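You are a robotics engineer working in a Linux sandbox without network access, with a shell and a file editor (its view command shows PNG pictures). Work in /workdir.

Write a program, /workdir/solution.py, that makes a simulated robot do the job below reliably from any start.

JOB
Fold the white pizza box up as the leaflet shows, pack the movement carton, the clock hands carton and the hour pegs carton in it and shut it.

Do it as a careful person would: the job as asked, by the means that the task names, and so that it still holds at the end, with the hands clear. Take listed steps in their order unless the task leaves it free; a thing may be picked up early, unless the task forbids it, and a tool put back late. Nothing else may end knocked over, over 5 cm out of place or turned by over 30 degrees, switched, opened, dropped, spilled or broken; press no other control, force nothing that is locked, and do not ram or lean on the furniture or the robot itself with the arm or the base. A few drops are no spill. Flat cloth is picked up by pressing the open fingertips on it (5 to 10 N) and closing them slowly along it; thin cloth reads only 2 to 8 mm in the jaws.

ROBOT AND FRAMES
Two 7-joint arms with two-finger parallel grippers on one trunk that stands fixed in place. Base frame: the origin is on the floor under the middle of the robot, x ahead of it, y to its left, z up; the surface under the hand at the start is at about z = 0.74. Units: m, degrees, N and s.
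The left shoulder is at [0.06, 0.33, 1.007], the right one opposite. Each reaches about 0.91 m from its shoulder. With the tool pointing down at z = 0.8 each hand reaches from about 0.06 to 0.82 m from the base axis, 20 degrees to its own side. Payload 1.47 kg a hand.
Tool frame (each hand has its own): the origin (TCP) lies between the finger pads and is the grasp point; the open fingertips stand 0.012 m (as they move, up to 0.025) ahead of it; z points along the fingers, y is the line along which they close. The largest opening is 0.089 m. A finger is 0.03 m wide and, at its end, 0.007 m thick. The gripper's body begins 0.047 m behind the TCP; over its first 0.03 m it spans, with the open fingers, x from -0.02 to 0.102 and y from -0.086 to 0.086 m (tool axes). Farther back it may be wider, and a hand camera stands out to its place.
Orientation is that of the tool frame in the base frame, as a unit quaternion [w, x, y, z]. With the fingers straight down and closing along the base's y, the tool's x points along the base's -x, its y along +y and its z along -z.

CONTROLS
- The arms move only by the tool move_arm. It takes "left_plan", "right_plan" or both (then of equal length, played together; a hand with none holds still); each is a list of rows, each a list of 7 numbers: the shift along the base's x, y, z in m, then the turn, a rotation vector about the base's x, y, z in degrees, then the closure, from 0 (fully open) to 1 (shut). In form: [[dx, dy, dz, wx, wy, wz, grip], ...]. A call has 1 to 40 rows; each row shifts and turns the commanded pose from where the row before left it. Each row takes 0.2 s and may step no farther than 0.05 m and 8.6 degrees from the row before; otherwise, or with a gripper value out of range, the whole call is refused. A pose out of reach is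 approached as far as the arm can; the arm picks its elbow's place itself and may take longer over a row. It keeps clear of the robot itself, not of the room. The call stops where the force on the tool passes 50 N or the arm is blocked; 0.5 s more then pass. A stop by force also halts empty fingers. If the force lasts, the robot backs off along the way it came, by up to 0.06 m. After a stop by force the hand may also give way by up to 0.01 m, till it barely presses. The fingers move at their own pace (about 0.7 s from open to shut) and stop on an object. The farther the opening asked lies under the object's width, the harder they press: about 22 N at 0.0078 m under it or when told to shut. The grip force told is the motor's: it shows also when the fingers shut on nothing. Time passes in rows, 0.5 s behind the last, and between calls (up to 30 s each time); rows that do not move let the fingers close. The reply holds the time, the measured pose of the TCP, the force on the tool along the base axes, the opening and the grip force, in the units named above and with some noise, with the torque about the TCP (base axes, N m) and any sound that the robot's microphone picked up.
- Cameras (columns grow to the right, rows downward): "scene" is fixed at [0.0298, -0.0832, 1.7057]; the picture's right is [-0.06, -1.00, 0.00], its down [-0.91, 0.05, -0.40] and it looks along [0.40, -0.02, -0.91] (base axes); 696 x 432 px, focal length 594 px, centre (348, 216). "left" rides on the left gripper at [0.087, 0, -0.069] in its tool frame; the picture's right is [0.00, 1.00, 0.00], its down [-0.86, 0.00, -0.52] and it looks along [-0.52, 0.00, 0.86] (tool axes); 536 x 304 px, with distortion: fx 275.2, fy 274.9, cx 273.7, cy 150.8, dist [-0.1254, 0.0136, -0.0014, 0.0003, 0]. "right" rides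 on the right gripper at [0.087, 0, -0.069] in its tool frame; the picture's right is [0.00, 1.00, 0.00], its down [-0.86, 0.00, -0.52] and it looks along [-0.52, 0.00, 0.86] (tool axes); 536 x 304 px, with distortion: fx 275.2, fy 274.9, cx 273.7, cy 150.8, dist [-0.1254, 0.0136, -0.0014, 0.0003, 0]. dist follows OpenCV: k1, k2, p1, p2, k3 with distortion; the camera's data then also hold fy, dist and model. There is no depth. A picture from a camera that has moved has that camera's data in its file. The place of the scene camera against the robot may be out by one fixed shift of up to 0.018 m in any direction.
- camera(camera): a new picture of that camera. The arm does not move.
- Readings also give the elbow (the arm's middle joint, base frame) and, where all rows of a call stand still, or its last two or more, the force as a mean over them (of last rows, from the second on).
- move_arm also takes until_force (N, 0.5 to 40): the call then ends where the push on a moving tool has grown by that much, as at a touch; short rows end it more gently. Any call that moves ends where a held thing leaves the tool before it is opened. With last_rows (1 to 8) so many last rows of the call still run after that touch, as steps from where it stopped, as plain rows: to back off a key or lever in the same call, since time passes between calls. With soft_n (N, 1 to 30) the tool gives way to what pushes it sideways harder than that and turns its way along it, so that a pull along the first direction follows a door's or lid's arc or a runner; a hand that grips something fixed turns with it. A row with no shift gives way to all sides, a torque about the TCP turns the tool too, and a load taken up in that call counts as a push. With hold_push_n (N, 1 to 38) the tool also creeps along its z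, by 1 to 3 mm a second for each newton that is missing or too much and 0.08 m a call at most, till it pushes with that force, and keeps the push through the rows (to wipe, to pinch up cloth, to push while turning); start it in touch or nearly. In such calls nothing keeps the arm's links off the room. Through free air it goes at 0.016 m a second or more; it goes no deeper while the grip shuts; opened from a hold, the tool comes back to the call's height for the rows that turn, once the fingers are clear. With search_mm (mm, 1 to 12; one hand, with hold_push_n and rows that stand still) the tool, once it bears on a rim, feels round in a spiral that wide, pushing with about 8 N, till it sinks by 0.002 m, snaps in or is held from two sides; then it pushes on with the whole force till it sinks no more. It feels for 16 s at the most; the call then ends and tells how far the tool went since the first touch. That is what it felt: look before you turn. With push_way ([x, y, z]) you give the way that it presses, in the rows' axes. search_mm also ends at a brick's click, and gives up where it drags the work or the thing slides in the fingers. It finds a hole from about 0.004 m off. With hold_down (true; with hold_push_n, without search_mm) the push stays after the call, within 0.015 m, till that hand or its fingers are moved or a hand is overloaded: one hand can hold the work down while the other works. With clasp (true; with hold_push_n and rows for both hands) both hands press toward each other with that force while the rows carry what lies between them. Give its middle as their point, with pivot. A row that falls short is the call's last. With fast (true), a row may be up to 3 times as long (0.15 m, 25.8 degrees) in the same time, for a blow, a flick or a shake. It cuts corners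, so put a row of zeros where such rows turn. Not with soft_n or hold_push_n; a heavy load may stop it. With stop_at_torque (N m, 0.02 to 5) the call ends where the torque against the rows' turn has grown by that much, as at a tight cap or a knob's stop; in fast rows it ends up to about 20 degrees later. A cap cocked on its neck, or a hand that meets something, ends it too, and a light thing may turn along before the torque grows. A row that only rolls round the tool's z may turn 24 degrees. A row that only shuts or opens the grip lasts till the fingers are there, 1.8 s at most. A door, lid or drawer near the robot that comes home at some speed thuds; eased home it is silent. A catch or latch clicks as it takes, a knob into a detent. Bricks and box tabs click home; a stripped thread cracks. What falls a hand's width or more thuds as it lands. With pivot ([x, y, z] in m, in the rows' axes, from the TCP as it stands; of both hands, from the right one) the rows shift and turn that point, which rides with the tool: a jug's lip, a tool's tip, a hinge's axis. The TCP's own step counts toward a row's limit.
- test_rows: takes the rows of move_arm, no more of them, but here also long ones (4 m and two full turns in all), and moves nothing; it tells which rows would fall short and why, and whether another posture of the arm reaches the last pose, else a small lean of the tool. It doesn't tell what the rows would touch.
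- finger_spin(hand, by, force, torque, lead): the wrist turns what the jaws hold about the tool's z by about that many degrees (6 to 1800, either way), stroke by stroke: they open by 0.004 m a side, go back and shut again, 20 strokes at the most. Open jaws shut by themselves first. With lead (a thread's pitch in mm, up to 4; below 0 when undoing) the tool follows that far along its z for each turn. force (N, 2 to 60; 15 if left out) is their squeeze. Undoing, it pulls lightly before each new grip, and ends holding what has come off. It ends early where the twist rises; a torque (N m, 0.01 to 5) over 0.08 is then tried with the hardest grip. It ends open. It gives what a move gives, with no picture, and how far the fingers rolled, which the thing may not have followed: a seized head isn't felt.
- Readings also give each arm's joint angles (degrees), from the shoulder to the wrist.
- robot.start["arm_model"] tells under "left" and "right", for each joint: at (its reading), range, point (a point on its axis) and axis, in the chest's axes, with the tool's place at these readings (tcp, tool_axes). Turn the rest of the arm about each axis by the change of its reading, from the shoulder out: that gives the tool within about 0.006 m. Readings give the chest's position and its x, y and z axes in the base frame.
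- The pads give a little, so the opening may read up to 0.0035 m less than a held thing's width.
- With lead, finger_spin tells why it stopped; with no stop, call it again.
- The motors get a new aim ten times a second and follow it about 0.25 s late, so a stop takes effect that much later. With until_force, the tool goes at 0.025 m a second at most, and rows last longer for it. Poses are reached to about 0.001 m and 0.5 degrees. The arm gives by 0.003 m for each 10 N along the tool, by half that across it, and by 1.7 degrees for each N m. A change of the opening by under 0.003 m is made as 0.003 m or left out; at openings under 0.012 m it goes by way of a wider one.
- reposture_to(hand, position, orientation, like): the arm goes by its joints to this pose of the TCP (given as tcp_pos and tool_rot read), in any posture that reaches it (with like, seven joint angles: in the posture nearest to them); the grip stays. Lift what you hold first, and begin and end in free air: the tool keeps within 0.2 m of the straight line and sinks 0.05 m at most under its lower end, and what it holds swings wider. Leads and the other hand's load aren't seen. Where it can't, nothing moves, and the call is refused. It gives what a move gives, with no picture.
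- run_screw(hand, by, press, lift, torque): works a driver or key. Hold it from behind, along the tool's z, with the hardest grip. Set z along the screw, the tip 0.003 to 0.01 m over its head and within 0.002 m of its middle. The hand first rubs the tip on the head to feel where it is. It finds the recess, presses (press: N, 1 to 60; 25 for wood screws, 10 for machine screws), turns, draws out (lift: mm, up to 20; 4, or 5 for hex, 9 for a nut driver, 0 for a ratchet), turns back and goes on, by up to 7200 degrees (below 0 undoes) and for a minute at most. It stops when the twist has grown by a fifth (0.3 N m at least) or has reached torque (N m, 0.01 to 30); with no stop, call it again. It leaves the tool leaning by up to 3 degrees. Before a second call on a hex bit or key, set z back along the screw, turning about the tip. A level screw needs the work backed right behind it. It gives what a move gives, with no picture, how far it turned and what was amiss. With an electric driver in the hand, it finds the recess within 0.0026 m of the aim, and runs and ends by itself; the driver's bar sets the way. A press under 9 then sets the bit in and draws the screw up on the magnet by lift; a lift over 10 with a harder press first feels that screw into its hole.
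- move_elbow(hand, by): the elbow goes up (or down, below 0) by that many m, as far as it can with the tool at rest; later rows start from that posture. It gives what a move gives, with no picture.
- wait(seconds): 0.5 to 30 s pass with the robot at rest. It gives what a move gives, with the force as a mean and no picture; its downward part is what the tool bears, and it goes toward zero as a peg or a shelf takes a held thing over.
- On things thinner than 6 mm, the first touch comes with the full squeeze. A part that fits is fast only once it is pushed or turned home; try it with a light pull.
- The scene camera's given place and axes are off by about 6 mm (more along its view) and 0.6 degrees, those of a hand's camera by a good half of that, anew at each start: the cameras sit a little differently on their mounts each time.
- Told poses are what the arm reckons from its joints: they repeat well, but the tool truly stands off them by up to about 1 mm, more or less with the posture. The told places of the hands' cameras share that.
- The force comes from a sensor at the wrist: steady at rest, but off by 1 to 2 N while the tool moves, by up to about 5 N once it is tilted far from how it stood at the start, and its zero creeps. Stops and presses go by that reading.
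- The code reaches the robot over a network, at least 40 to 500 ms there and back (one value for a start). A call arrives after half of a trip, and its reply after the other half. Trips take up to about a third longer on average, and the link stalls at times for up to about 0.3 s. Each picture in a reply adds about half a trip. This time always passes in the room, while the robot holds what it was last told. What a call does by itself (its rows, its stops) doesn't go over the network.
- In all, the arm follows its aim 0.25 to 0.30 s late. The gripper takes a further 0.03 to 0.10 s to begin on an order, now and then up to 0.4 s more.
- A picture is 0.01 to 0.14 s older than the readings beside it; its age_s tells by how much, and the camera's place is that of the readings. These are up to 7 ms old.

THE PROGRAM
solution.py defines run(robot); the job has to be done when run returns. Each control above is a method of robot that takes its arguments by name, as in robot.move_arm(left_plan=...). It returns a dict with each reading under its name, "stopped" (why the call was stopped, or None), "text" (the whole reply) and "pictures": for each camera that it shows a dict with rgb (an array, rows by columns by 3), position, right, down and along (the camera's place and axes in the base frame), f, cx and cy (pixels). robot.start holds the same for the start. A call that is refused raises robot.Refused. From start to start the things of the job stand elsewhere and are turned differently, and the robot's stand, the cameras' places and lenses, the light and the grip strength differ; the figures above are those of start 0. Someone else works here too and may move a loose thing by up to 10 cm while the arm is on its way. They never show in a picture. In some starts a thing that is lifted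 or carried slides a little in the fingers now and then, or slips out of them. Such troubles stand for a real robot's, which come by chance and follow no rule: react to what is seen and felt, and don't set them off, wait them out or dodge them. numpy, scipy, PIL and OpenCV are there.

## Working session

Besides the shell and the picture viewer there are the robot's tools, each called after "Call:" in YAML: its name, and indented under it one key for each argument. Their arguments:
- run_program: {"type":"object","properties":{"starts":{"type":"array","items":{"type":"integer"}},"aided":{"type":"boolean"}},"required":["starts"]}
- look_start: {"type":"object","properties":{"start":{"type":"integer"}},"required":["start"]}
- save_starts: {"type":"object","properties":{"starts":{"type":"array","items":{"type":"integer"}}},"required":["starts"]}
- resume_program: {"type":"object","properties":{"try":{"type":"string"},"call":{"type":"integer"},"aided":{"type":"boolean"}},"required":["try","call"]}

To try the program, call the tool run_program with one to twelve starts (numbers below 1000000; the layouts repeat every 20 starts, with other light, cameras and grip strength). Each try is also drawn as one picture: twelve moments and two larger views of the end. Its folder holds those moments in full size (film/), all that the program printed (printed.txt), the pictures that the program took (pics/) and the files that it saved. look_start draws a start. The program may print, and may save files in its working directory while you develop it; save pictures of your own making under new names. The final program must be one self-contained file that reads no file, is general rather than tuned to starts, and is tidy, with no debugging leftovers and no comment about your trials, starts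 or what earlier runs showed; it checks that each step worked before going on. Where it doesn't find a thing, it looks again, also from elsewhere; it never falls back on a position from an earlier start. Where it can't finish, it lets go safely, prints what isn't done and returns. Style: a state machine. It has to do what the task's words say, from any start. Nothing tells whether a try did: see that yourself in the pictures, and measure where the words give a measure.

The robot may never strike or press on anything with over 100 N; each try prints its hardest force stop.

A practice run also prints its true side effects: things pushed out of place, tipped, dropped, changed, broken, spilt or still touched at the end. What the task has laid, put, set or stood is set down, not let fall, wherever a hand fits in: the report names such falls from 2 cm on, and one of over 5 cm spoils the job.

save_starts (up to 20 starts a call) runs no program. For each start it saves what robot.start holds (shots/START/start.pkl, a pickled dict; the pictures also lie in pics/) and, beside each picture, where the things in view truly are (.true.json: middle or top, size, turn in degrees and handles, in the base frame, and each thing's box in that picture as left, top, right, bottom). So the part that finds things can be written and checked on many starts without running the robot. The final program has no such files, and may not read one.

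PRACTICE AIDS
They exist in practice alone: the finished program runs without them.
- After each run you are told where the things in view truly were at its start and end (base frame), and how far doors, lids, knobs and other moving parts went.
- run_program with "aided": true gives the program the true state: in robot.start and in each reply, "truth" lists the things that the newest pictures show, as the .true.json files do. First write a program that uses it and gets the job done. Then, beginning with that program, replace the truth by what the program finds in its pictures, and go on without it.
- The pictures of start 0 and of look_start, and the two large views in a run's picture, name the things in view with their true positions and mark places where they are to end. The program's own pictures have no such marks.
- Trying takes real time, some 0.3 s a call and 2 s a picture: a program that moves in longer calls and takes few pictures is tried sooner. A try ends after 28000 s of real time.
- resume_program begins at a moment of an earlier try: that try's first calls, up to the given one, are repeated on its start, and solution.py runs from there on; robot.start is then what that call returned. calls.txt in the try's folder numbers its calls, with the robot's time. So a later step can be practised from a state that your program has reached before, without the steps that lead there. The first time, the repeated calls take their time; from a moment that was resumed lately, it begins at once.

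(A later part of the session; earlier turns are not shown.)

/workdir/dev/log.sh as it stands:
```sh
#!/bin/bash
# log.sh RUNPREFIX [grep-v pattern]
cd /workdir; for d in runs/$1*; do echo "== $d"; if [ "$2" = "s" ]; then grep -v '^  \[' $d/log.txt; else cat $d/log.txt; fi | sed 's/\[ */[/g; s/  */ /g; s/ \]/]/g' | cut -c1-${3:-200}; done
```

Call:
resume_program:
  try: "095_start89"
  call: 468
  aided: true

```text
start 89: the program ran to its end; ended at 1150 s after 81 calls; force stops 0; side effects: none; picture: runs/101_start89/film.png
truly, at the start (base frame, m): white pizza box middle [0.546, -0.247, 0.741], turned 152.0 degrees; movement carton middle [0.65, 0.045, 0.763], turned 78.0 degrees; white pizza box inside top [0.545, -0.249, 0.743], turned 152.0 degrees; clock hands carton middle [0.567, 0.063, 0.76], turned 78.0 degrees; hour pegs carton middle [0.494, 0.078, 0.761], turned 78.0 degrees; white pizza box right back ear middle [0.384, -0.292, 0.741], turned to 0.0 degrees (shut 90.0, open 0.0); white pizza box right side middle [0.439, -0.19, 0.741], turned to 0.0 degrees (shut 90.0, open 0.0); white pizza box back wall middle [0.491, -0.35, 0.741], turned to -0.0 degrees (shut 90.0, open 0.0); order goods board middle [0.572, 0.062, 0.746], turned 78.0 degrees; white pizza box right lid wing middle [0.339, -0.398, 0.741], turned to 0.0 degrees (shut 90.0, open 0.0); white pizza box right front ear middle [0.495, -0.087, 0.741], turned to -0.0 degrees (shut 90.0, open 0.0); white pizza box lid middle [0.438, -0.447, 0.741], turned to -0.0 degrees (shut 90.0, open 0.0); white pizza box front wall middle [0.601, -0.145, 0.741], turned to -0.0 degrees (shut 90.0, open 0.0); green cloth middle [0.632, 0.33, 0.757], its own corners [[0.591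, 0.444, 0.741], [0.62, 0.353, 0.74], [0.748, 0.233, 0.741], [0.567, 0.293, 0.741]], 25% lying open; white pizza box wall top middle [0.614, -0.121, 0.741], turned to -0.0 degrees (shut 90.0, open 0.0); white pizza box left back ear middle [0.597, -0.407, 0.741], turned to 0.0 degrees (shut 90.0, open 0.0)
truly, at the end (base frame, m): white pizza box middle [0.48, -0.174, 0.741], turned -173.0 degrees; movement carton middle [0.504, -0.136, 0.754], turned -173.0 degrees; white pizza box inside top [0.48, -0.175, 0.743], turned -173.0 degrees; clock hands carton middle [0.425, -0.186, 0.751], turned -82.0 degrees; hour pegs carton middle [0.516, -0.21, 0.752], turned 7.0 degrees; white pizza box wall top middle [0.468, -0.086, 0.791], turned to 89.9 degrees (shut 90.0, open 0.0); white pizza box front wall middle [0.468, -0.083, 0.766], turned to 89.4 degrees (shut 90.0, open 0.0); white pizza box inner wall middle [0.469, -0.09, 0.766], turned to 89.3 degrees (shut 90.0, open 0.0); white pizza box right front ear middle [0.402, -0.095, 0.766], turned to 89.6 degrees (shut 90.0, open 0.0); white pizza box right side middle [0.384, -0.186, 0.766], turned to 89.4 degrees (shut 90.0, open 0.0); white pizza box left side middle [0.576, -0.161, 0.766], turned to 89.2 degrees (shut 90.0, open 0.0); white pizza box lid flap middle [0.522, -0.491, 0.767], turned to 69.4 degrees (shut 90.0, open 0.0); white pizza box right back ear middle [0.423, -0.273, 0.766], turned to 84.1 degrees (shut 90.0, open 0.0); order goods board middle [0.572, 0.062, 0.746], turned 78.0 degrees; white pizza box left back ear middle [0.56, -0.254, 0.766], turned to 86.1 degrees (shut 90.0, open 0.0); white pizza box back wall middle [0.495, -0.289, 0.742], turned to 0.8 degrees (shut 90.0, open 0.0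)
truly, parts that move: white pizza box right back ear turns from 90 (shut) to 0 (open) degrees: 0 at the start, -27.8 to 147.3 on the way, 84.1 at the end; white pizza box right side turns from 90 (shut) to 0 (open) degrees: 0 at the start, 0 to 146 on the way, 89.4 at the end; white pizza box back wall turns from 90 (shut) to 0 (open) degrees: -0 at the start, -0.4 to 0.9 on the way, 0.8 at the end; white pizza box right lid wing turns from 90 (shut) to 0 (open) degrees: 0 at the start, 0 to 164.1 on the way, 96.1 at the end; white pizza box right front ear turns from 90 (shut) to 0 (open) degrees: -0 at the start, -27.8 to 149.2 on the way, 89.6 at the end; white pizza box lid turns from 90 (shut) to 0 (open) degrees: -0 at the start, -0.1 to 4.2 on the way, 0 at the end; white pizza box front wall turns from 90 (shut) to 0 (open) degrees: -0 at the start, -0 to 90.6 on the way, 89.4 at the end; white pizza box wall top turns from 90 (shut) to 0 (open) degrees: -0 at the start, -0 to 94.9 on the way, 89.9 at the end
Not done: crease the back wall, shut the lid, take the hands away
```

```bash
cd /workdir; ls; ls runs 2>/dev/null | tail -5; dev/log.sh 101 x 180 | tail -60
```

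```text
dev
keep
pics
runs
shots
solution.py
src
start0
v
097_start80
098_start80
099_start80
100_start89
101_start89
 [494] 1032 lower_to l[-19.3 19.8 18.] F[-0.3 2.2 0.3] w0
 [495] 1034 touch_down l[-19.6 18.8 10.7] F[-0.7 2.2 0.8] w0 STOP touch
 [496] 1035 press l[-19.2 18.9 10.2] F[-0. 3.6 6.2] w0
 [497] 1036 press l[-19.3 19.1 10.2] F[-0.5 3.6 15.3] w0
 [498] 1038 press l[-19.3 19.1 10.2] F[-0.6 3.4 19.5] w0 mean 18
 LOOK 499 seen 0.74 moved [0.2 0. 0.1] err 0.8 -0.6 -0.02 wt 76/90 iw 103/89
 [500] 1040 hook_lid r[-0.4 -313. 104.9] F[-0.7 0.1 -0.6] w60
 [501] 1043 lower_to r[-0.3 -312.8 34.7] F[-0.4 0.2 -0.6] w60
 [502] 1045 hook_lid r[0.8 -291.2 36.9] F[-0.3 -1.6 -0.4] w60
 [503] 1050 hook_lid r[-0.7 -16.8 222.4] F[-0.1 0.6 -0.7] w60
 [504] 1053 hook_lid l[-19.4 19. 10.2] F[-0.7 3.4 19.2] w0
 [505] 1056 hook_lid r[0.5 -231.8 154.7] F[-0.6 0.1 -0.6] w60
 [506] 1058 hook_lid r[0.9 -232.1 214.6] F[-0.4 -0. -0.7] w60
 [507] 1059 hook_lid r[0.4 -362.8 215.8] F[-0.4 0.2 -1.] w60
 LOOK 508 seen 0.84 lead 39 moved [-0.2 -0.1 0.] err 0.6 -0.7 -0.00 wt 76/90 iw 103/89 bw -0/0 lid 0/-0 flap 68/69
 [509] 1064 lift_off l[-21.6 84.1 124.1] F[-0.5 2.4 0.7] w0
FAILED crease the back wall
STATE 14 crease the back wall try 3 call 509 t 1064 17:35:14
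 PLAN margin 24 box [480.3 -173.7 7.3] work right cam0 lean5@-90 [0. -16. 227.] hold left cam73 lean30@90 [-20. 15. 11.] 0.0s
 LOOK 512 seen 0.85 lead 57 moved [0.1 -0.1 -0.1] err 0.7 -0.8 -0.11 wt 76/90 iw 103/89 bw -0/0 lid 1/-0 flap 69/69
 [513] 1075 come_down_on l[-19.4 47.6 64.9] F[-0.3 2.5 0.5] w0
 [514] 1078 lower_to l[-19.6 19.8 18.4] F[-0.7 2.2 0.3] w0
 [515] 1080 touch_down l[-19.8 17.4 10.6] F[0.2 1.6 1.5] w0 STOP touch
 [516] 1081 press l[-20.1 18.2 10.4] F[-0.2 0.3 5.7] w0
 [517] 1082 press l[-20.1 18.1 10.1] F[-0.4 1.8 16.] w0
 [518] 1084 press l[-20.1 18.1 10.1] F[-0.1 1.2 18.4] w0 mean 17
 LOOK 519 seen 0.68 moved [0.1 -0.3 0.1] err 0.4 -0.3 -0.13 wt 76/90 iw 103/89
 [520] 1085 hook_lid r[0.4 -313.3 106.1] F[0.1 0.4 -0.9] w60
 [521] 1089 lower_to r[0.3 -313.5 34.] F[-0.8 0.3 -0.8] w60
 [522] 1091 hook_lid r[0. -289.6 36.7] F[-1.7 -2.2 -0.5] w60
 [523] 1096 hook_lid r[-1. -16.2 220.4] F[-0.1 0.4 -0.7] w60
 [524] 1100 hook_lid l[-20.4 18.9 10.1] F[-0.9 2. 18.2] w0
 [525] 1102 hook_lid r[0.5 -232.9 155.1] F[-0.1 0. -0.8] w60
 [526] 1103 hook_lid r[-0.9 -232.5 215.2] F[-0.5 0.1 -1.] w60
 [527] 1105 hook_lid r[0.5 -362.5 215.2] F[-0.7 -0.1 -0.7] w60
 LOOK 528 seen 0.86 lead 42 moved [-0. -0.2 0.1] err 0.4 -0.5 -0.07 wt 76/90 iw 103/89 bw -1/0 lid 1/-0 flap 68/69
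 [529] 1109 lift_off l[-21.8 82.8 123.9] F[-0.3 2.1 0.6] w0
FAILED crease the back wall
STATE 14 crease the back wall try 4 call 529 t 1109 17:36:18
 PLAN margin 24 box [480.5 -174.4 7.4] work right cam0 lean5@-90 [0. -16. 228.] hold left cam73 lean30@90 [-20. 15. 11.] 0.0s
 LOOK 532 seen 0.83 lead 59 moved [0.5 -0.2 -0.1] err 1.0 -1.2 -0.15 wt 75/90 iw 103/89 bw -1/0 lid 1/-0 flap 69/69
 [533] 1116 come_down_on l[-19.6 46.8 65.4] F[-0.6 1.9 0.6] w0
 [534] 1120 lower_to l[-20.1 19.9 18.3] F[-0.4 2.4 0.3] w0
 [535] 1121 touch_down l[-20.3 17. 11.1] F[-0.2 2.9 1.5] w0 STOP touch
 [536] 1122 press l[-20.4 17.6 10.4] F[0.5 0.8 5.2] w0
 [537] 1124 press l[-20.4 17.7 10.1] F[-0.4 2.7 17.3] w0
 [538] 1125 press l[-20.4 17.7 10.1] F[0.2 1.5 18.1] w0 mean 18
 LOOK 539 seen 0.68 moved [0. 0.1 0.] err 0.9 -0.8 -0.16 wt 75/90 iw 103/89
 [540] 1127 hook_lid r[0.3 -314. 105.3] F[0.2 -0.3 -0.8] w60
 [541] 1130 lower_to r[0.2 -313.2 34.5] F[-0.5 -0.1 -0.9] w60
 [542] 1132 hook_lid r[-0. -289. 36.6] F[-1.3 -2.3 -0.8] w60
 [543] 1137 hook_lid r[-0.6 -16.8 219.3] F[-0.3 0. -0.5] w60
 [544] 1141 hook_lid l[-20.5 17.6 10.1] F[0.2 1.5 18.3] w0
 [545] 1143 hook_lid r[-0.2 -232.7 154.8] F[-0.8 -0.1 -1.] w60
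 [546] 1144 hook_lid r[-0.3 -232.5 214.7] F[-0.3 0.1 -0.9] w60
 [547] 1146 hook_lid r[1. -363.1 215.2] F[-0. -0.1 -1.1] w60
 LOOK 548 seen 0.85 lead 42 moved [-0. 0.1 0.1] err 0.9 -0.7 -0.05 wt 75/90 iw 103/89 bw 2/1 lid 0/0 flap 69/69
 [549] 1150 lift_off l[-22.3 82.2 123.8] F[0.1 2.1 0.4] w0
FAILED crease the back wall
PRINT Not done: crease the back wall, shut the lid, take the hands away
```

```bash
cd /workdir; wc -l src/*; cat src/h_folds.py | sed -n 1,420p
```

```text
   124 src/a_geometry.py
   127 src/b_box.py
    55 src/c_arm.py
   271 src/d_vision.py
   257 src/e_scene.py
   207 src/f_hand.py
   178 src/g_plan.py
   341 src/h_folds.py
   685 src/i_job.py
  2245 total
# ---------------------------------------------------------------- folding motions, in box axes
#
# A flap is taken off the table by the pad of one open finger: the pad's corner presses on the
# cut edge, rolls it up by friction, and the other corner is twisted under it. `side` (1 or -1)
# says at which end of the crease the hand's camera is.

FINGER_HALF, FINGER_THICK = 15, 7
SET_SHARE = 0.64  # the share of a further bend that a crease keeps
Scoop = namedtuple("Scoop", "force down opening lean twist roll back")
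FLAP_SCOOP = Scoop(force=9, down=4.5, opening=FULL_OPENING, lean=3.5, twist=5, roll=7, back=3)
STRIP_SCOOP = Scoop(force=7, down=1, opening=62, lean=8, twist=8, roll=11, back=4)


def pad_at(spot, axes, opening, way, corner=0):
    """The end of the pad of the finger that stands toward way, at a spot."""
    return Pose.of_tip(spot, axes, opening, (corner, np.sign(axes[:, 1] @ way) * opening / 2, 0))


def back_at(spot, axes, way, offset=FINGER_THICK):
    """The end of the shut fingers' back that faces way, at a spot."""
    return Pose.of_tip(spot, axes, 0, (0, np.sign(axes[:, 1] @ way) * offset, 0))


def press_at(spot, axes):
    """The shut fingers over a spot, with their lowest edge at its height."""
    return Pose.of_tip(spot, axes, 0).shifted(Z * (abs(axes[2]) @ (FINGER_HALF, FINGER_THICK, 0)))


class Flap(namedtuple("Flap", "hinge out length side")):
    """A part of the blank that lies on the table beyond a crease, and how the hand meets it."""

    @property
    def crease(self):
        return np.cross(Z, self.out)

    def along(self, angle):
        return self.out * cos(angle) + Z * sin(angle)

    def underside(self, angle, reach):
        return self.hinge + HALF_CARD * (Z + self.along(angle - 90)) + reach * self.along(angle)

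    def axes(self, lean, twist=0, roll=0):
        return turn(Z, twist) @ turn(self.out, roll) @ tool_axes(self.side * self.crease, self.out, lean)

    def corner(self, which, opening):
        return self.side * vec(which * FINGER_HALF, opening / 2, 0)

    def contact(self, angle, lean, overlap):
        """Where the fingertips are when they bear on the flap, overlapping it by so much."""
        if angle < 90 - lean:
            return self.underside(angle, self.length) + overlap * self.axes(lean)[:, 2]
        return self.underside(angle, self.length - overlap)

    def ready_pose(self, scoop):
        spot = self.hinge + FINGER_HALF * self.crease + (self.length + 5) * self.out
        return Pose.of_tip(spot, self.axes(scoop.lean, scoop.twist), scoop.opening, self.corner(1, scoop.opening))

    def under_pose(self, edge, scoop, lean, depth, share):
        """The pad's leading corner under an edge; share is how much of the roll is left."""
        axes = self.axes(lean, -scoop.back * share, scoop.roll * share)
        return Pose.of_tip(edge + depth * axes[:, 2] - FINGER_HALF * self.crease, axes, scoop.opening,
                           self.corner(-1, scoop.opening))

    def arc_pose(self, angle, lean=12):
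        overlap = ramp(angle, (36, 90 - lean), (6, 11))
        opening = ramp(angle, (70, 115), (FLAP_SCOOP.opening, 27))
        return pad_at(self.contact(angle, lean, overlap), self.axes(lean), opening, self.out)

    def press_pose(self, angle):
        return back_at(self.contact(angle, 0, 8), self.axes(0), -self.out)

    def pressed_angle(self, hand):
        tip = hand.pose.tip((0, -self.side * FINGER_THICK, 0)) - self.hinge - HALF_CARD * Z
        out, up = tip @ self.out, tip[2]
        return math.degrees(math.atan2(up, out) + math.asin(HALF_CARD / math.hypot(up, out))) % 360


def get_under(hand, flap, scoop, path):
    """Scoop the flap's edge off the table and lead it along the path, pushing on it."""
    ready, push = flap.ready_pose(scoop), -scoop.force * flap.out
    first, second = flap.corner(1, scoop.opening), flap.corner(-1, scoop.opening)
    hand.move([ready.shifted(62 * Z)])
    hand.lower_to(ready.shifted(5 * Z))
    hand.touch_down(ready, force=2, step=2)
    sunk = hand.aim.shifted(-Z * max(0, hand.give(scoop.down * Z - push)[2]))
    hand.move([sunk] * 6, push=push)
    rolls, twists = np.linspace(0, 1, round(scoop.roll / 1.8) + 1)[1:], np.linspace(0, 1, scoop.back + 1)[1:]
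    aim = hand.aim
    hand.move([aim.turned(turn(flap.out, scoop.roll * s), second).shifted(Z * s * scoop.roll / 22)
               for s in rolls], push=push)
    aim = hand.aim
    hand.move([aim.turned(turn(Z, -(scoop.twist + scoop.back) * s), first) for s in twists], push=push)
    hand.move(path, start=path[0], push=push)
    if hand.force @ flap.out < 2 or abs((hand.pose.tcp - path[-1].tcp) @ flap.out) > 9:
        raise Trouble("the edge slipped off the finger")


def lift_flap(hand, flap, scoop, start, top):
    """Take a flap that rests at a small angle off the table and bend it up to top degrees."""
    if start < 11:
        first = math.degrees(3.2 / flap.length)
        get_under(hand, flap, scoop, [
            flap.under_pose(flap.underside(angle, flap.length), scoop, ramp(angle, (first, 22), (scoop.lean, 12)),
                            ramp(angle, (first, 36), (3, 6)), ramp(angle, (first, 30), (1, 0)))
            for angle in np.linspace(first, 36, 11)])
    else:
        outside = flap.arc_pose(11).shifted(9 * flap.out)
        hand.move([outside.shifted(62 * Z)])
        hand.lower_to(outside.shifted(5 * Z))
        hand.touch_down(outside, force=2, step=2)
        hand.move([flap.arc_pose(angle).shifted(hand.give(ramp(angle, (11, 36), (3, 6)) * flap.along(angle + 90)))
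                   for angle in np.linspace(11, 36, 8)], step=3)
    hand.move([flap.arc_pose(angle).shifted(hand.give(ramp(angle, (36, 125), (6, 4.5)) * flap.along(angle + 90)))
               for angle in np.linspace(36, top, 10)[1:]])
    hand.job.call("wait", seconds=1)
    hand.shift(15 * flap.out + 45 * Z)


def overbend(hand, flap, goal, most):
    """Bend a raised flap on to goal degrees, with at most so much force, and let it spring back."""
    hand.move([raised(flap.press_pose(15), 75)])
    hand.lower_to(flap.press_pose(15))
    hand.move([flap.press_pose(angle) for angle in np.linspace(15, min(135, goal), 9)[1:]])
    for _ in range(7):
        angle = flap.pressed_angle(hand)
        if angle > goal - 1.5 or hand.force[2] > most:
            break
        hand.shift(flap.press_pose(min(goal + 1, angle + 9)).tcp - hand.pose.tcp, step=3)
    inward = flap.along(flap.pressed_angle(hand) + 90)
    if hand.force @ inward < -7:
        hand.move([hand.pose.shifted(hand.give(7 * inward)).opened(0)])
    hand.job.call("wait", seconds=4)
    reached = flap.pressed_angle(hand)
    hand.move([flap.press_pose(angle) for angle in np.linspace(reached, min(reached, 85), 6)[1:]])
    hand.shift(45 * Z)
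    return reached


class Ear(namedtuple("Ear", "across end camera")):
    """An ear of a standing side: across points to that side, end to the ear."""

    def pose(self, angle):
        """The shut fingers behind the ear. At first they lean away from the side, so as not to push
        it over; then they rise, to carry the ear over the floor's slots."""
        along = self.end * cos(angle) - self.across * sin(angle)
        inward = -self.across * cos(angle) - self.end * sin(angle)
        axes = tool_axes(self.camera, self.across, ramp(angle, (45, 90), (12, 0)))
        depth = FINGER_HALF * abs(inward @ axes[:, 0]) + FINGER_THICK * abs(inward @ axes[:, 1]) + HALF_CARD
        spot = 96.5 * self.across + 88 * self.end + 36 * along - depth * inward
        return press_at(spot + Z * ramp(angle, (50, 115), (6, 23)), axes)


def turn_ear_in(hand, ear, start, top):
    hand.move([withdrawn(ear.pose(start), 62)])
    hand.lower_to(ear.pose(start))
    if hand.move([ear.pose(angle) for angle in np.linspace(start, top, 16)[1:]], until_force=12):
        raise Trouble("the ear is caught")
    hand.job.call("wait", seconds=3)
    hand.move([ear.pose(angle) for angle in np.linspace(top, 70, 5)[1:]] + [raised(ear.pose(70), 75)])


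class Strip(Flap):
    """The front wall, its top and the inner wall. `wall` is the front wall's angle, `knee` the
    sum of the two folds at its top."""

    def inner_wall(self, wall, top, knee, reach):
        return (self.hinge + HALF_CARD * (Z + self.along(wall + knee - 90)) + 49 * self.along(wall)
                + 7.1 * self.along(wall + top) + reach * self.along(wall + knee))

    def end(self, wall, knee, back=0):
        return self.inner_wall(wall, knee - min(knee / 2, 12), knee, 45 - back)

    def knee_pose(self, wall, knee, lean, overlap):
        axes = self.axes(lean)
        spot = self.end(wall, knee) + overlap * axes[:, 2] if wall + knee < 90 - lean else self.end(wall, knee, overlap)
        return pad_at(spot, axes, STRIP_SCOOP.opening, Y)

    def curl_pose(self, wall, knee, reach=36):
        top, lean = min(knee - 10, 90), ramp(knee, (110, 170), (0, -12))
        spot = (self.inner_wall(wall, top, knee, reach) if wall + knee > 90
                else self.inner_wall(wall, top, knee, 45) - 9 * Z)
        return back_at(spot, self.axes(lean), -Y, ramp(wall + knee + lean, (176, 184), (7, -7)))

    def wall_pose(self, wall, opening):
        overlap = ramp(wall, (50, 89), (8, 5))
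        return pad_at(self._replace(length=49).contact(wall, 15, overlap), self.axes(15), opening, Y)

    def jaw_pose(self, knee, lean, most_top=82):
        """One pad behind the upright front wall, the other on the inner wall."""
        axes = self.axes(lean)
        spot, across = self.inner_wall(90, min(0.65 * knee, most_top), knee, 36), self.side * axes[:, 1]
        opening = (93.3 - spot[1]) / across[1] if lean >= 0 else (vec(0, 93.3, 50) - spot) @ across
        return pad_at(spot, axes, opening, -Y)


def crease_strip(hand, strip, scoop):
    """Take the flat strip off the table so that the folds at the wall's top give first."""
    get_under(hand, strip, scoop, [
        strip.under_pose(strip.end(11 - 10 * s, 14 - 8 * s), scoop, 5 + 3 * s, 6 - 1.5 * s, s)
        for s in np.linspace(1, 0, 7)])
    stations = np.array([(11, 14, 5, 6), (16, 25, 2, 6), (20, 37, 0, 6), (23, 50, -3, 7),
                         (32, 65, -3, 10), (55, 55, 0, 12), (88, 48, 0, 12)], float)
    hand.move([strip.knee_pose(*between) for a, b in zip(stations, stations[1:])
               for between in np.linspace(a, b, 4)[1:]])
    hand.job.call("wait", seconds=1.5)
    hand.move([strip.knee_pose(wall, knee, 0, 12) for wall, knee in ((75, 40), (60, 30), (45, 22))])
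    hand.shift(vec(0, 20, 40))


def curl_strip(hand, strip):
    """Push the front wall up against the ears and curl the inner wall over them. Pressing close
    to the wall first makes its top fold rather than the weaker crease beyond."""
    def over(y, height):
        return Pose.of_tip((0, y, height), strip.axes(0), 0)

    hand.move([over(175, 130), over(175, 65)])
    hand.move([strip.curl_pose(wall, ramp(wall, (40, 80), (25, 42)), ramp(wall, (55, 89), (36, 22)))
               for wall in np.linspace(42, 89, 8)])
    hand.move([over(76, height) for height in np.linspace(70, 48, 12)])
    hand.job.call("wait", seconds=2)
    hand.move([over(*spot) for spot in ((76, 53), (69, 53), (62, 52), (54, 49), (46, 46))])
    hand.move([strip.curl_pose(89, knee) for knee in np.linspace(105, 174, 15)])
    hand.job.call("wait", seconds=3)
    hand.shift(vec(0, -18, 4))
    hand.shift(90 * Z)


def roll_strip(hand, strip):
    """Stand the curled strip up and squeeze the inner wall down past the floor."""
    hand.move([strip.wall_pose(38, 67).shifted(70 * Z), strip.wall_pose(38, 67)])
    hand.move([strip.wall_pose(wall, 67) for wall in np.linspace(46, 89, 8)]
              + [strip.wall_pose(89, opening) for opening in (59, 52, 46, 46)])
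    hand.move([strip.jaw_pose(knee, ramp(knee, (90, 125, 155), (15, 5, -12))) for knee in np.linspace(90, 155, 17)[1:]])
    hand.move([strip.jaw_pose(165, -12, 72)] * 3)
    pinch = strip.jaw_pose(180, -12, 72).opened(0)
    hand.move([pinch] * 3)
    hand.job.call("wait", seconds=1.5)
    hand.move([pinch.shifted(-6 * Z)] * 2)
    hand.move([pinch.shifted(-3 * Z).opened(max(36, hand.now.opening + 16))] * 2)
    hand.shift(vec(0, -5, 80))


def lock_strip(hand, strip, spots):
    """Pinch the doubled wall at its foot and press it home at some spots along it. Gives how
    thick it was and how high it stands at most."""
    def astride(height, opening):
        return Pose.of_tip((0, 88.5, height), strip.axes(-4), opening)

    hand.move([astride(70, 31)])
    hand.lower_to(astride(9, 31))
    hand.move([astride(9, 0)] * 4)
    thickness, heights = hand.now.opening, []
    hand.move([astride(9, 31)] * 2)
    hand.shift(70 * Z)
    for x in spots:
        hand.move([Pose.of_tip((x, 85, height), strip.axes(0), 0) for height in (80, 80, 80, 64)])
        hand.touch_down(Pose.of_tip((x, 85, 55), strip.axes(0), 0))
        hand.press(28, 8)
        heights.append(hand.pose.tip()[2])
        hand.shift(45 * Z)
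    return thickness, max(heights)


# The lid. `back` is the back wall's angle, `lid` and `flap` those of the next two creases, and
# `lift` the lid's angle to the table while both back creases give.

LID_LENGTH = 174.8
FRONT_VIEW = Pose.of_tip((0, 190, 180), tool_axes(X, Y, 20), 50)


def lid_way(angle):
    return vec(0, -cos(angle), sin(angle))


def lid_point(back, lid, reach, outside=HALF_CARD):
    return (vec(0, -91.6, HALF_CARD) + 49.1 * lid_way(back) + reach * lid_way(back + lid)
            + outside * lid_way(back + lid - 90))


def flap_point(back, lid, flap, reach):
    angle = back + lid + flap
    return lid_point(back, lid, 173.3, 0) + reach * lid_way(angle) + HALF_CARD * lid_way(angle - 90)


def back_and_lid(lift):
    lid = max(min(0.43 * lift, 14), lift - 90)
    return lift - lid, lid


def hook_pose(camera, lift, flap, lean=None):
    """The outer pad under the half raised flap."""
    lean = ramp(lift, (0, 35), (32, 5)) if lean is None else lean
    return pad_at(flap_point(*back_and_lid(lift), flap + 5, 19), tool_axes(camera, -Y, lean), 60, -Y)


def shove_pose(back, lid, lean, overlap):
    """The shut fingers' narrow side behind the lid's free edge."""
    axes = tool_axes(-Y, -Y, lean)
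    spot = (lid_point(back, lid, LID_LENGTH) + overlap * axes[:, 2] if back + lid < 90 - lean
            else lid_point(back, lid, LID_LENGTH - overlap))
    return Pose.of_tip(spot, axes, 0, (-FINGER_HALF, 0, 0))


def raise_pose(lift):
    return shove_pose(*back_and_lid(lift), ramp(lift, (40, 90), (42, 30)), ramp(lift, (20, 70, 127), (16, 20, 25)))


def lower_pose(lid):
    return shove_pose(90, lid, 32, LID_LENGTH - 90 / sin(lid))


def stop_pose(y, z):
    """Open fingers as a stop behind the back wall."""
    return Pose.of_tip((0, y, z), tool_axes(-Y, -Y, 12), 80, (-FINGER_HALF, 0, 0))


def tuck_pose(camera, lid, flap, opening=56):
    """One pad on the flap, the other finger on the lid."""
    spot = flap_point(90, lid, flap, 24)
    spans = spot - np.array([lid_point(90, lid, reach) for reach in np.linspace(60, 170, 221)])
    span = spans[abs(np.linalg.norm(spans, axis=1) - opening).argmin()]
    lean = min(-12, math.degrees(math.atan2(span[2], span[1])))
    return pad_at(spot, tool_axes(camera, -Y, lean), opening, Y)


def catch_pose(camera, flap):
    return pad_at(flap_point(90, 68, flap, 24), tool_axes(camera, -Y, -15), 50, Y)


def hook_lid(hand, camera, flap, further):
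    """Lift the flat lid by its flap till the back creases give, and let it down again. The flap is
    first bent further, for its spring to keep it from sliding off the pad."""
    under = hook_pose(camera, 0, flap)
    hand.move([under.shifted(vec(0, -18, 70))])
    hand.lower_to(under.shifted(-18 * Y))
    hand.move([under, hook_pose(camera, 0, flap + further)], step=6)
    hand.move([hook_pose(camera, lift, flap + further) for lift in np.linspace(0, 100, 22)[1:]])
    hand.job.call("wait", seconds=3)
    hand.move([hook_pose(camera, lift, flap, 5) for lift in np.linspace(100, 40, 8)[1:]])
    hand.shift(60 * Z)
    hand.shift(-130 * Y)
```

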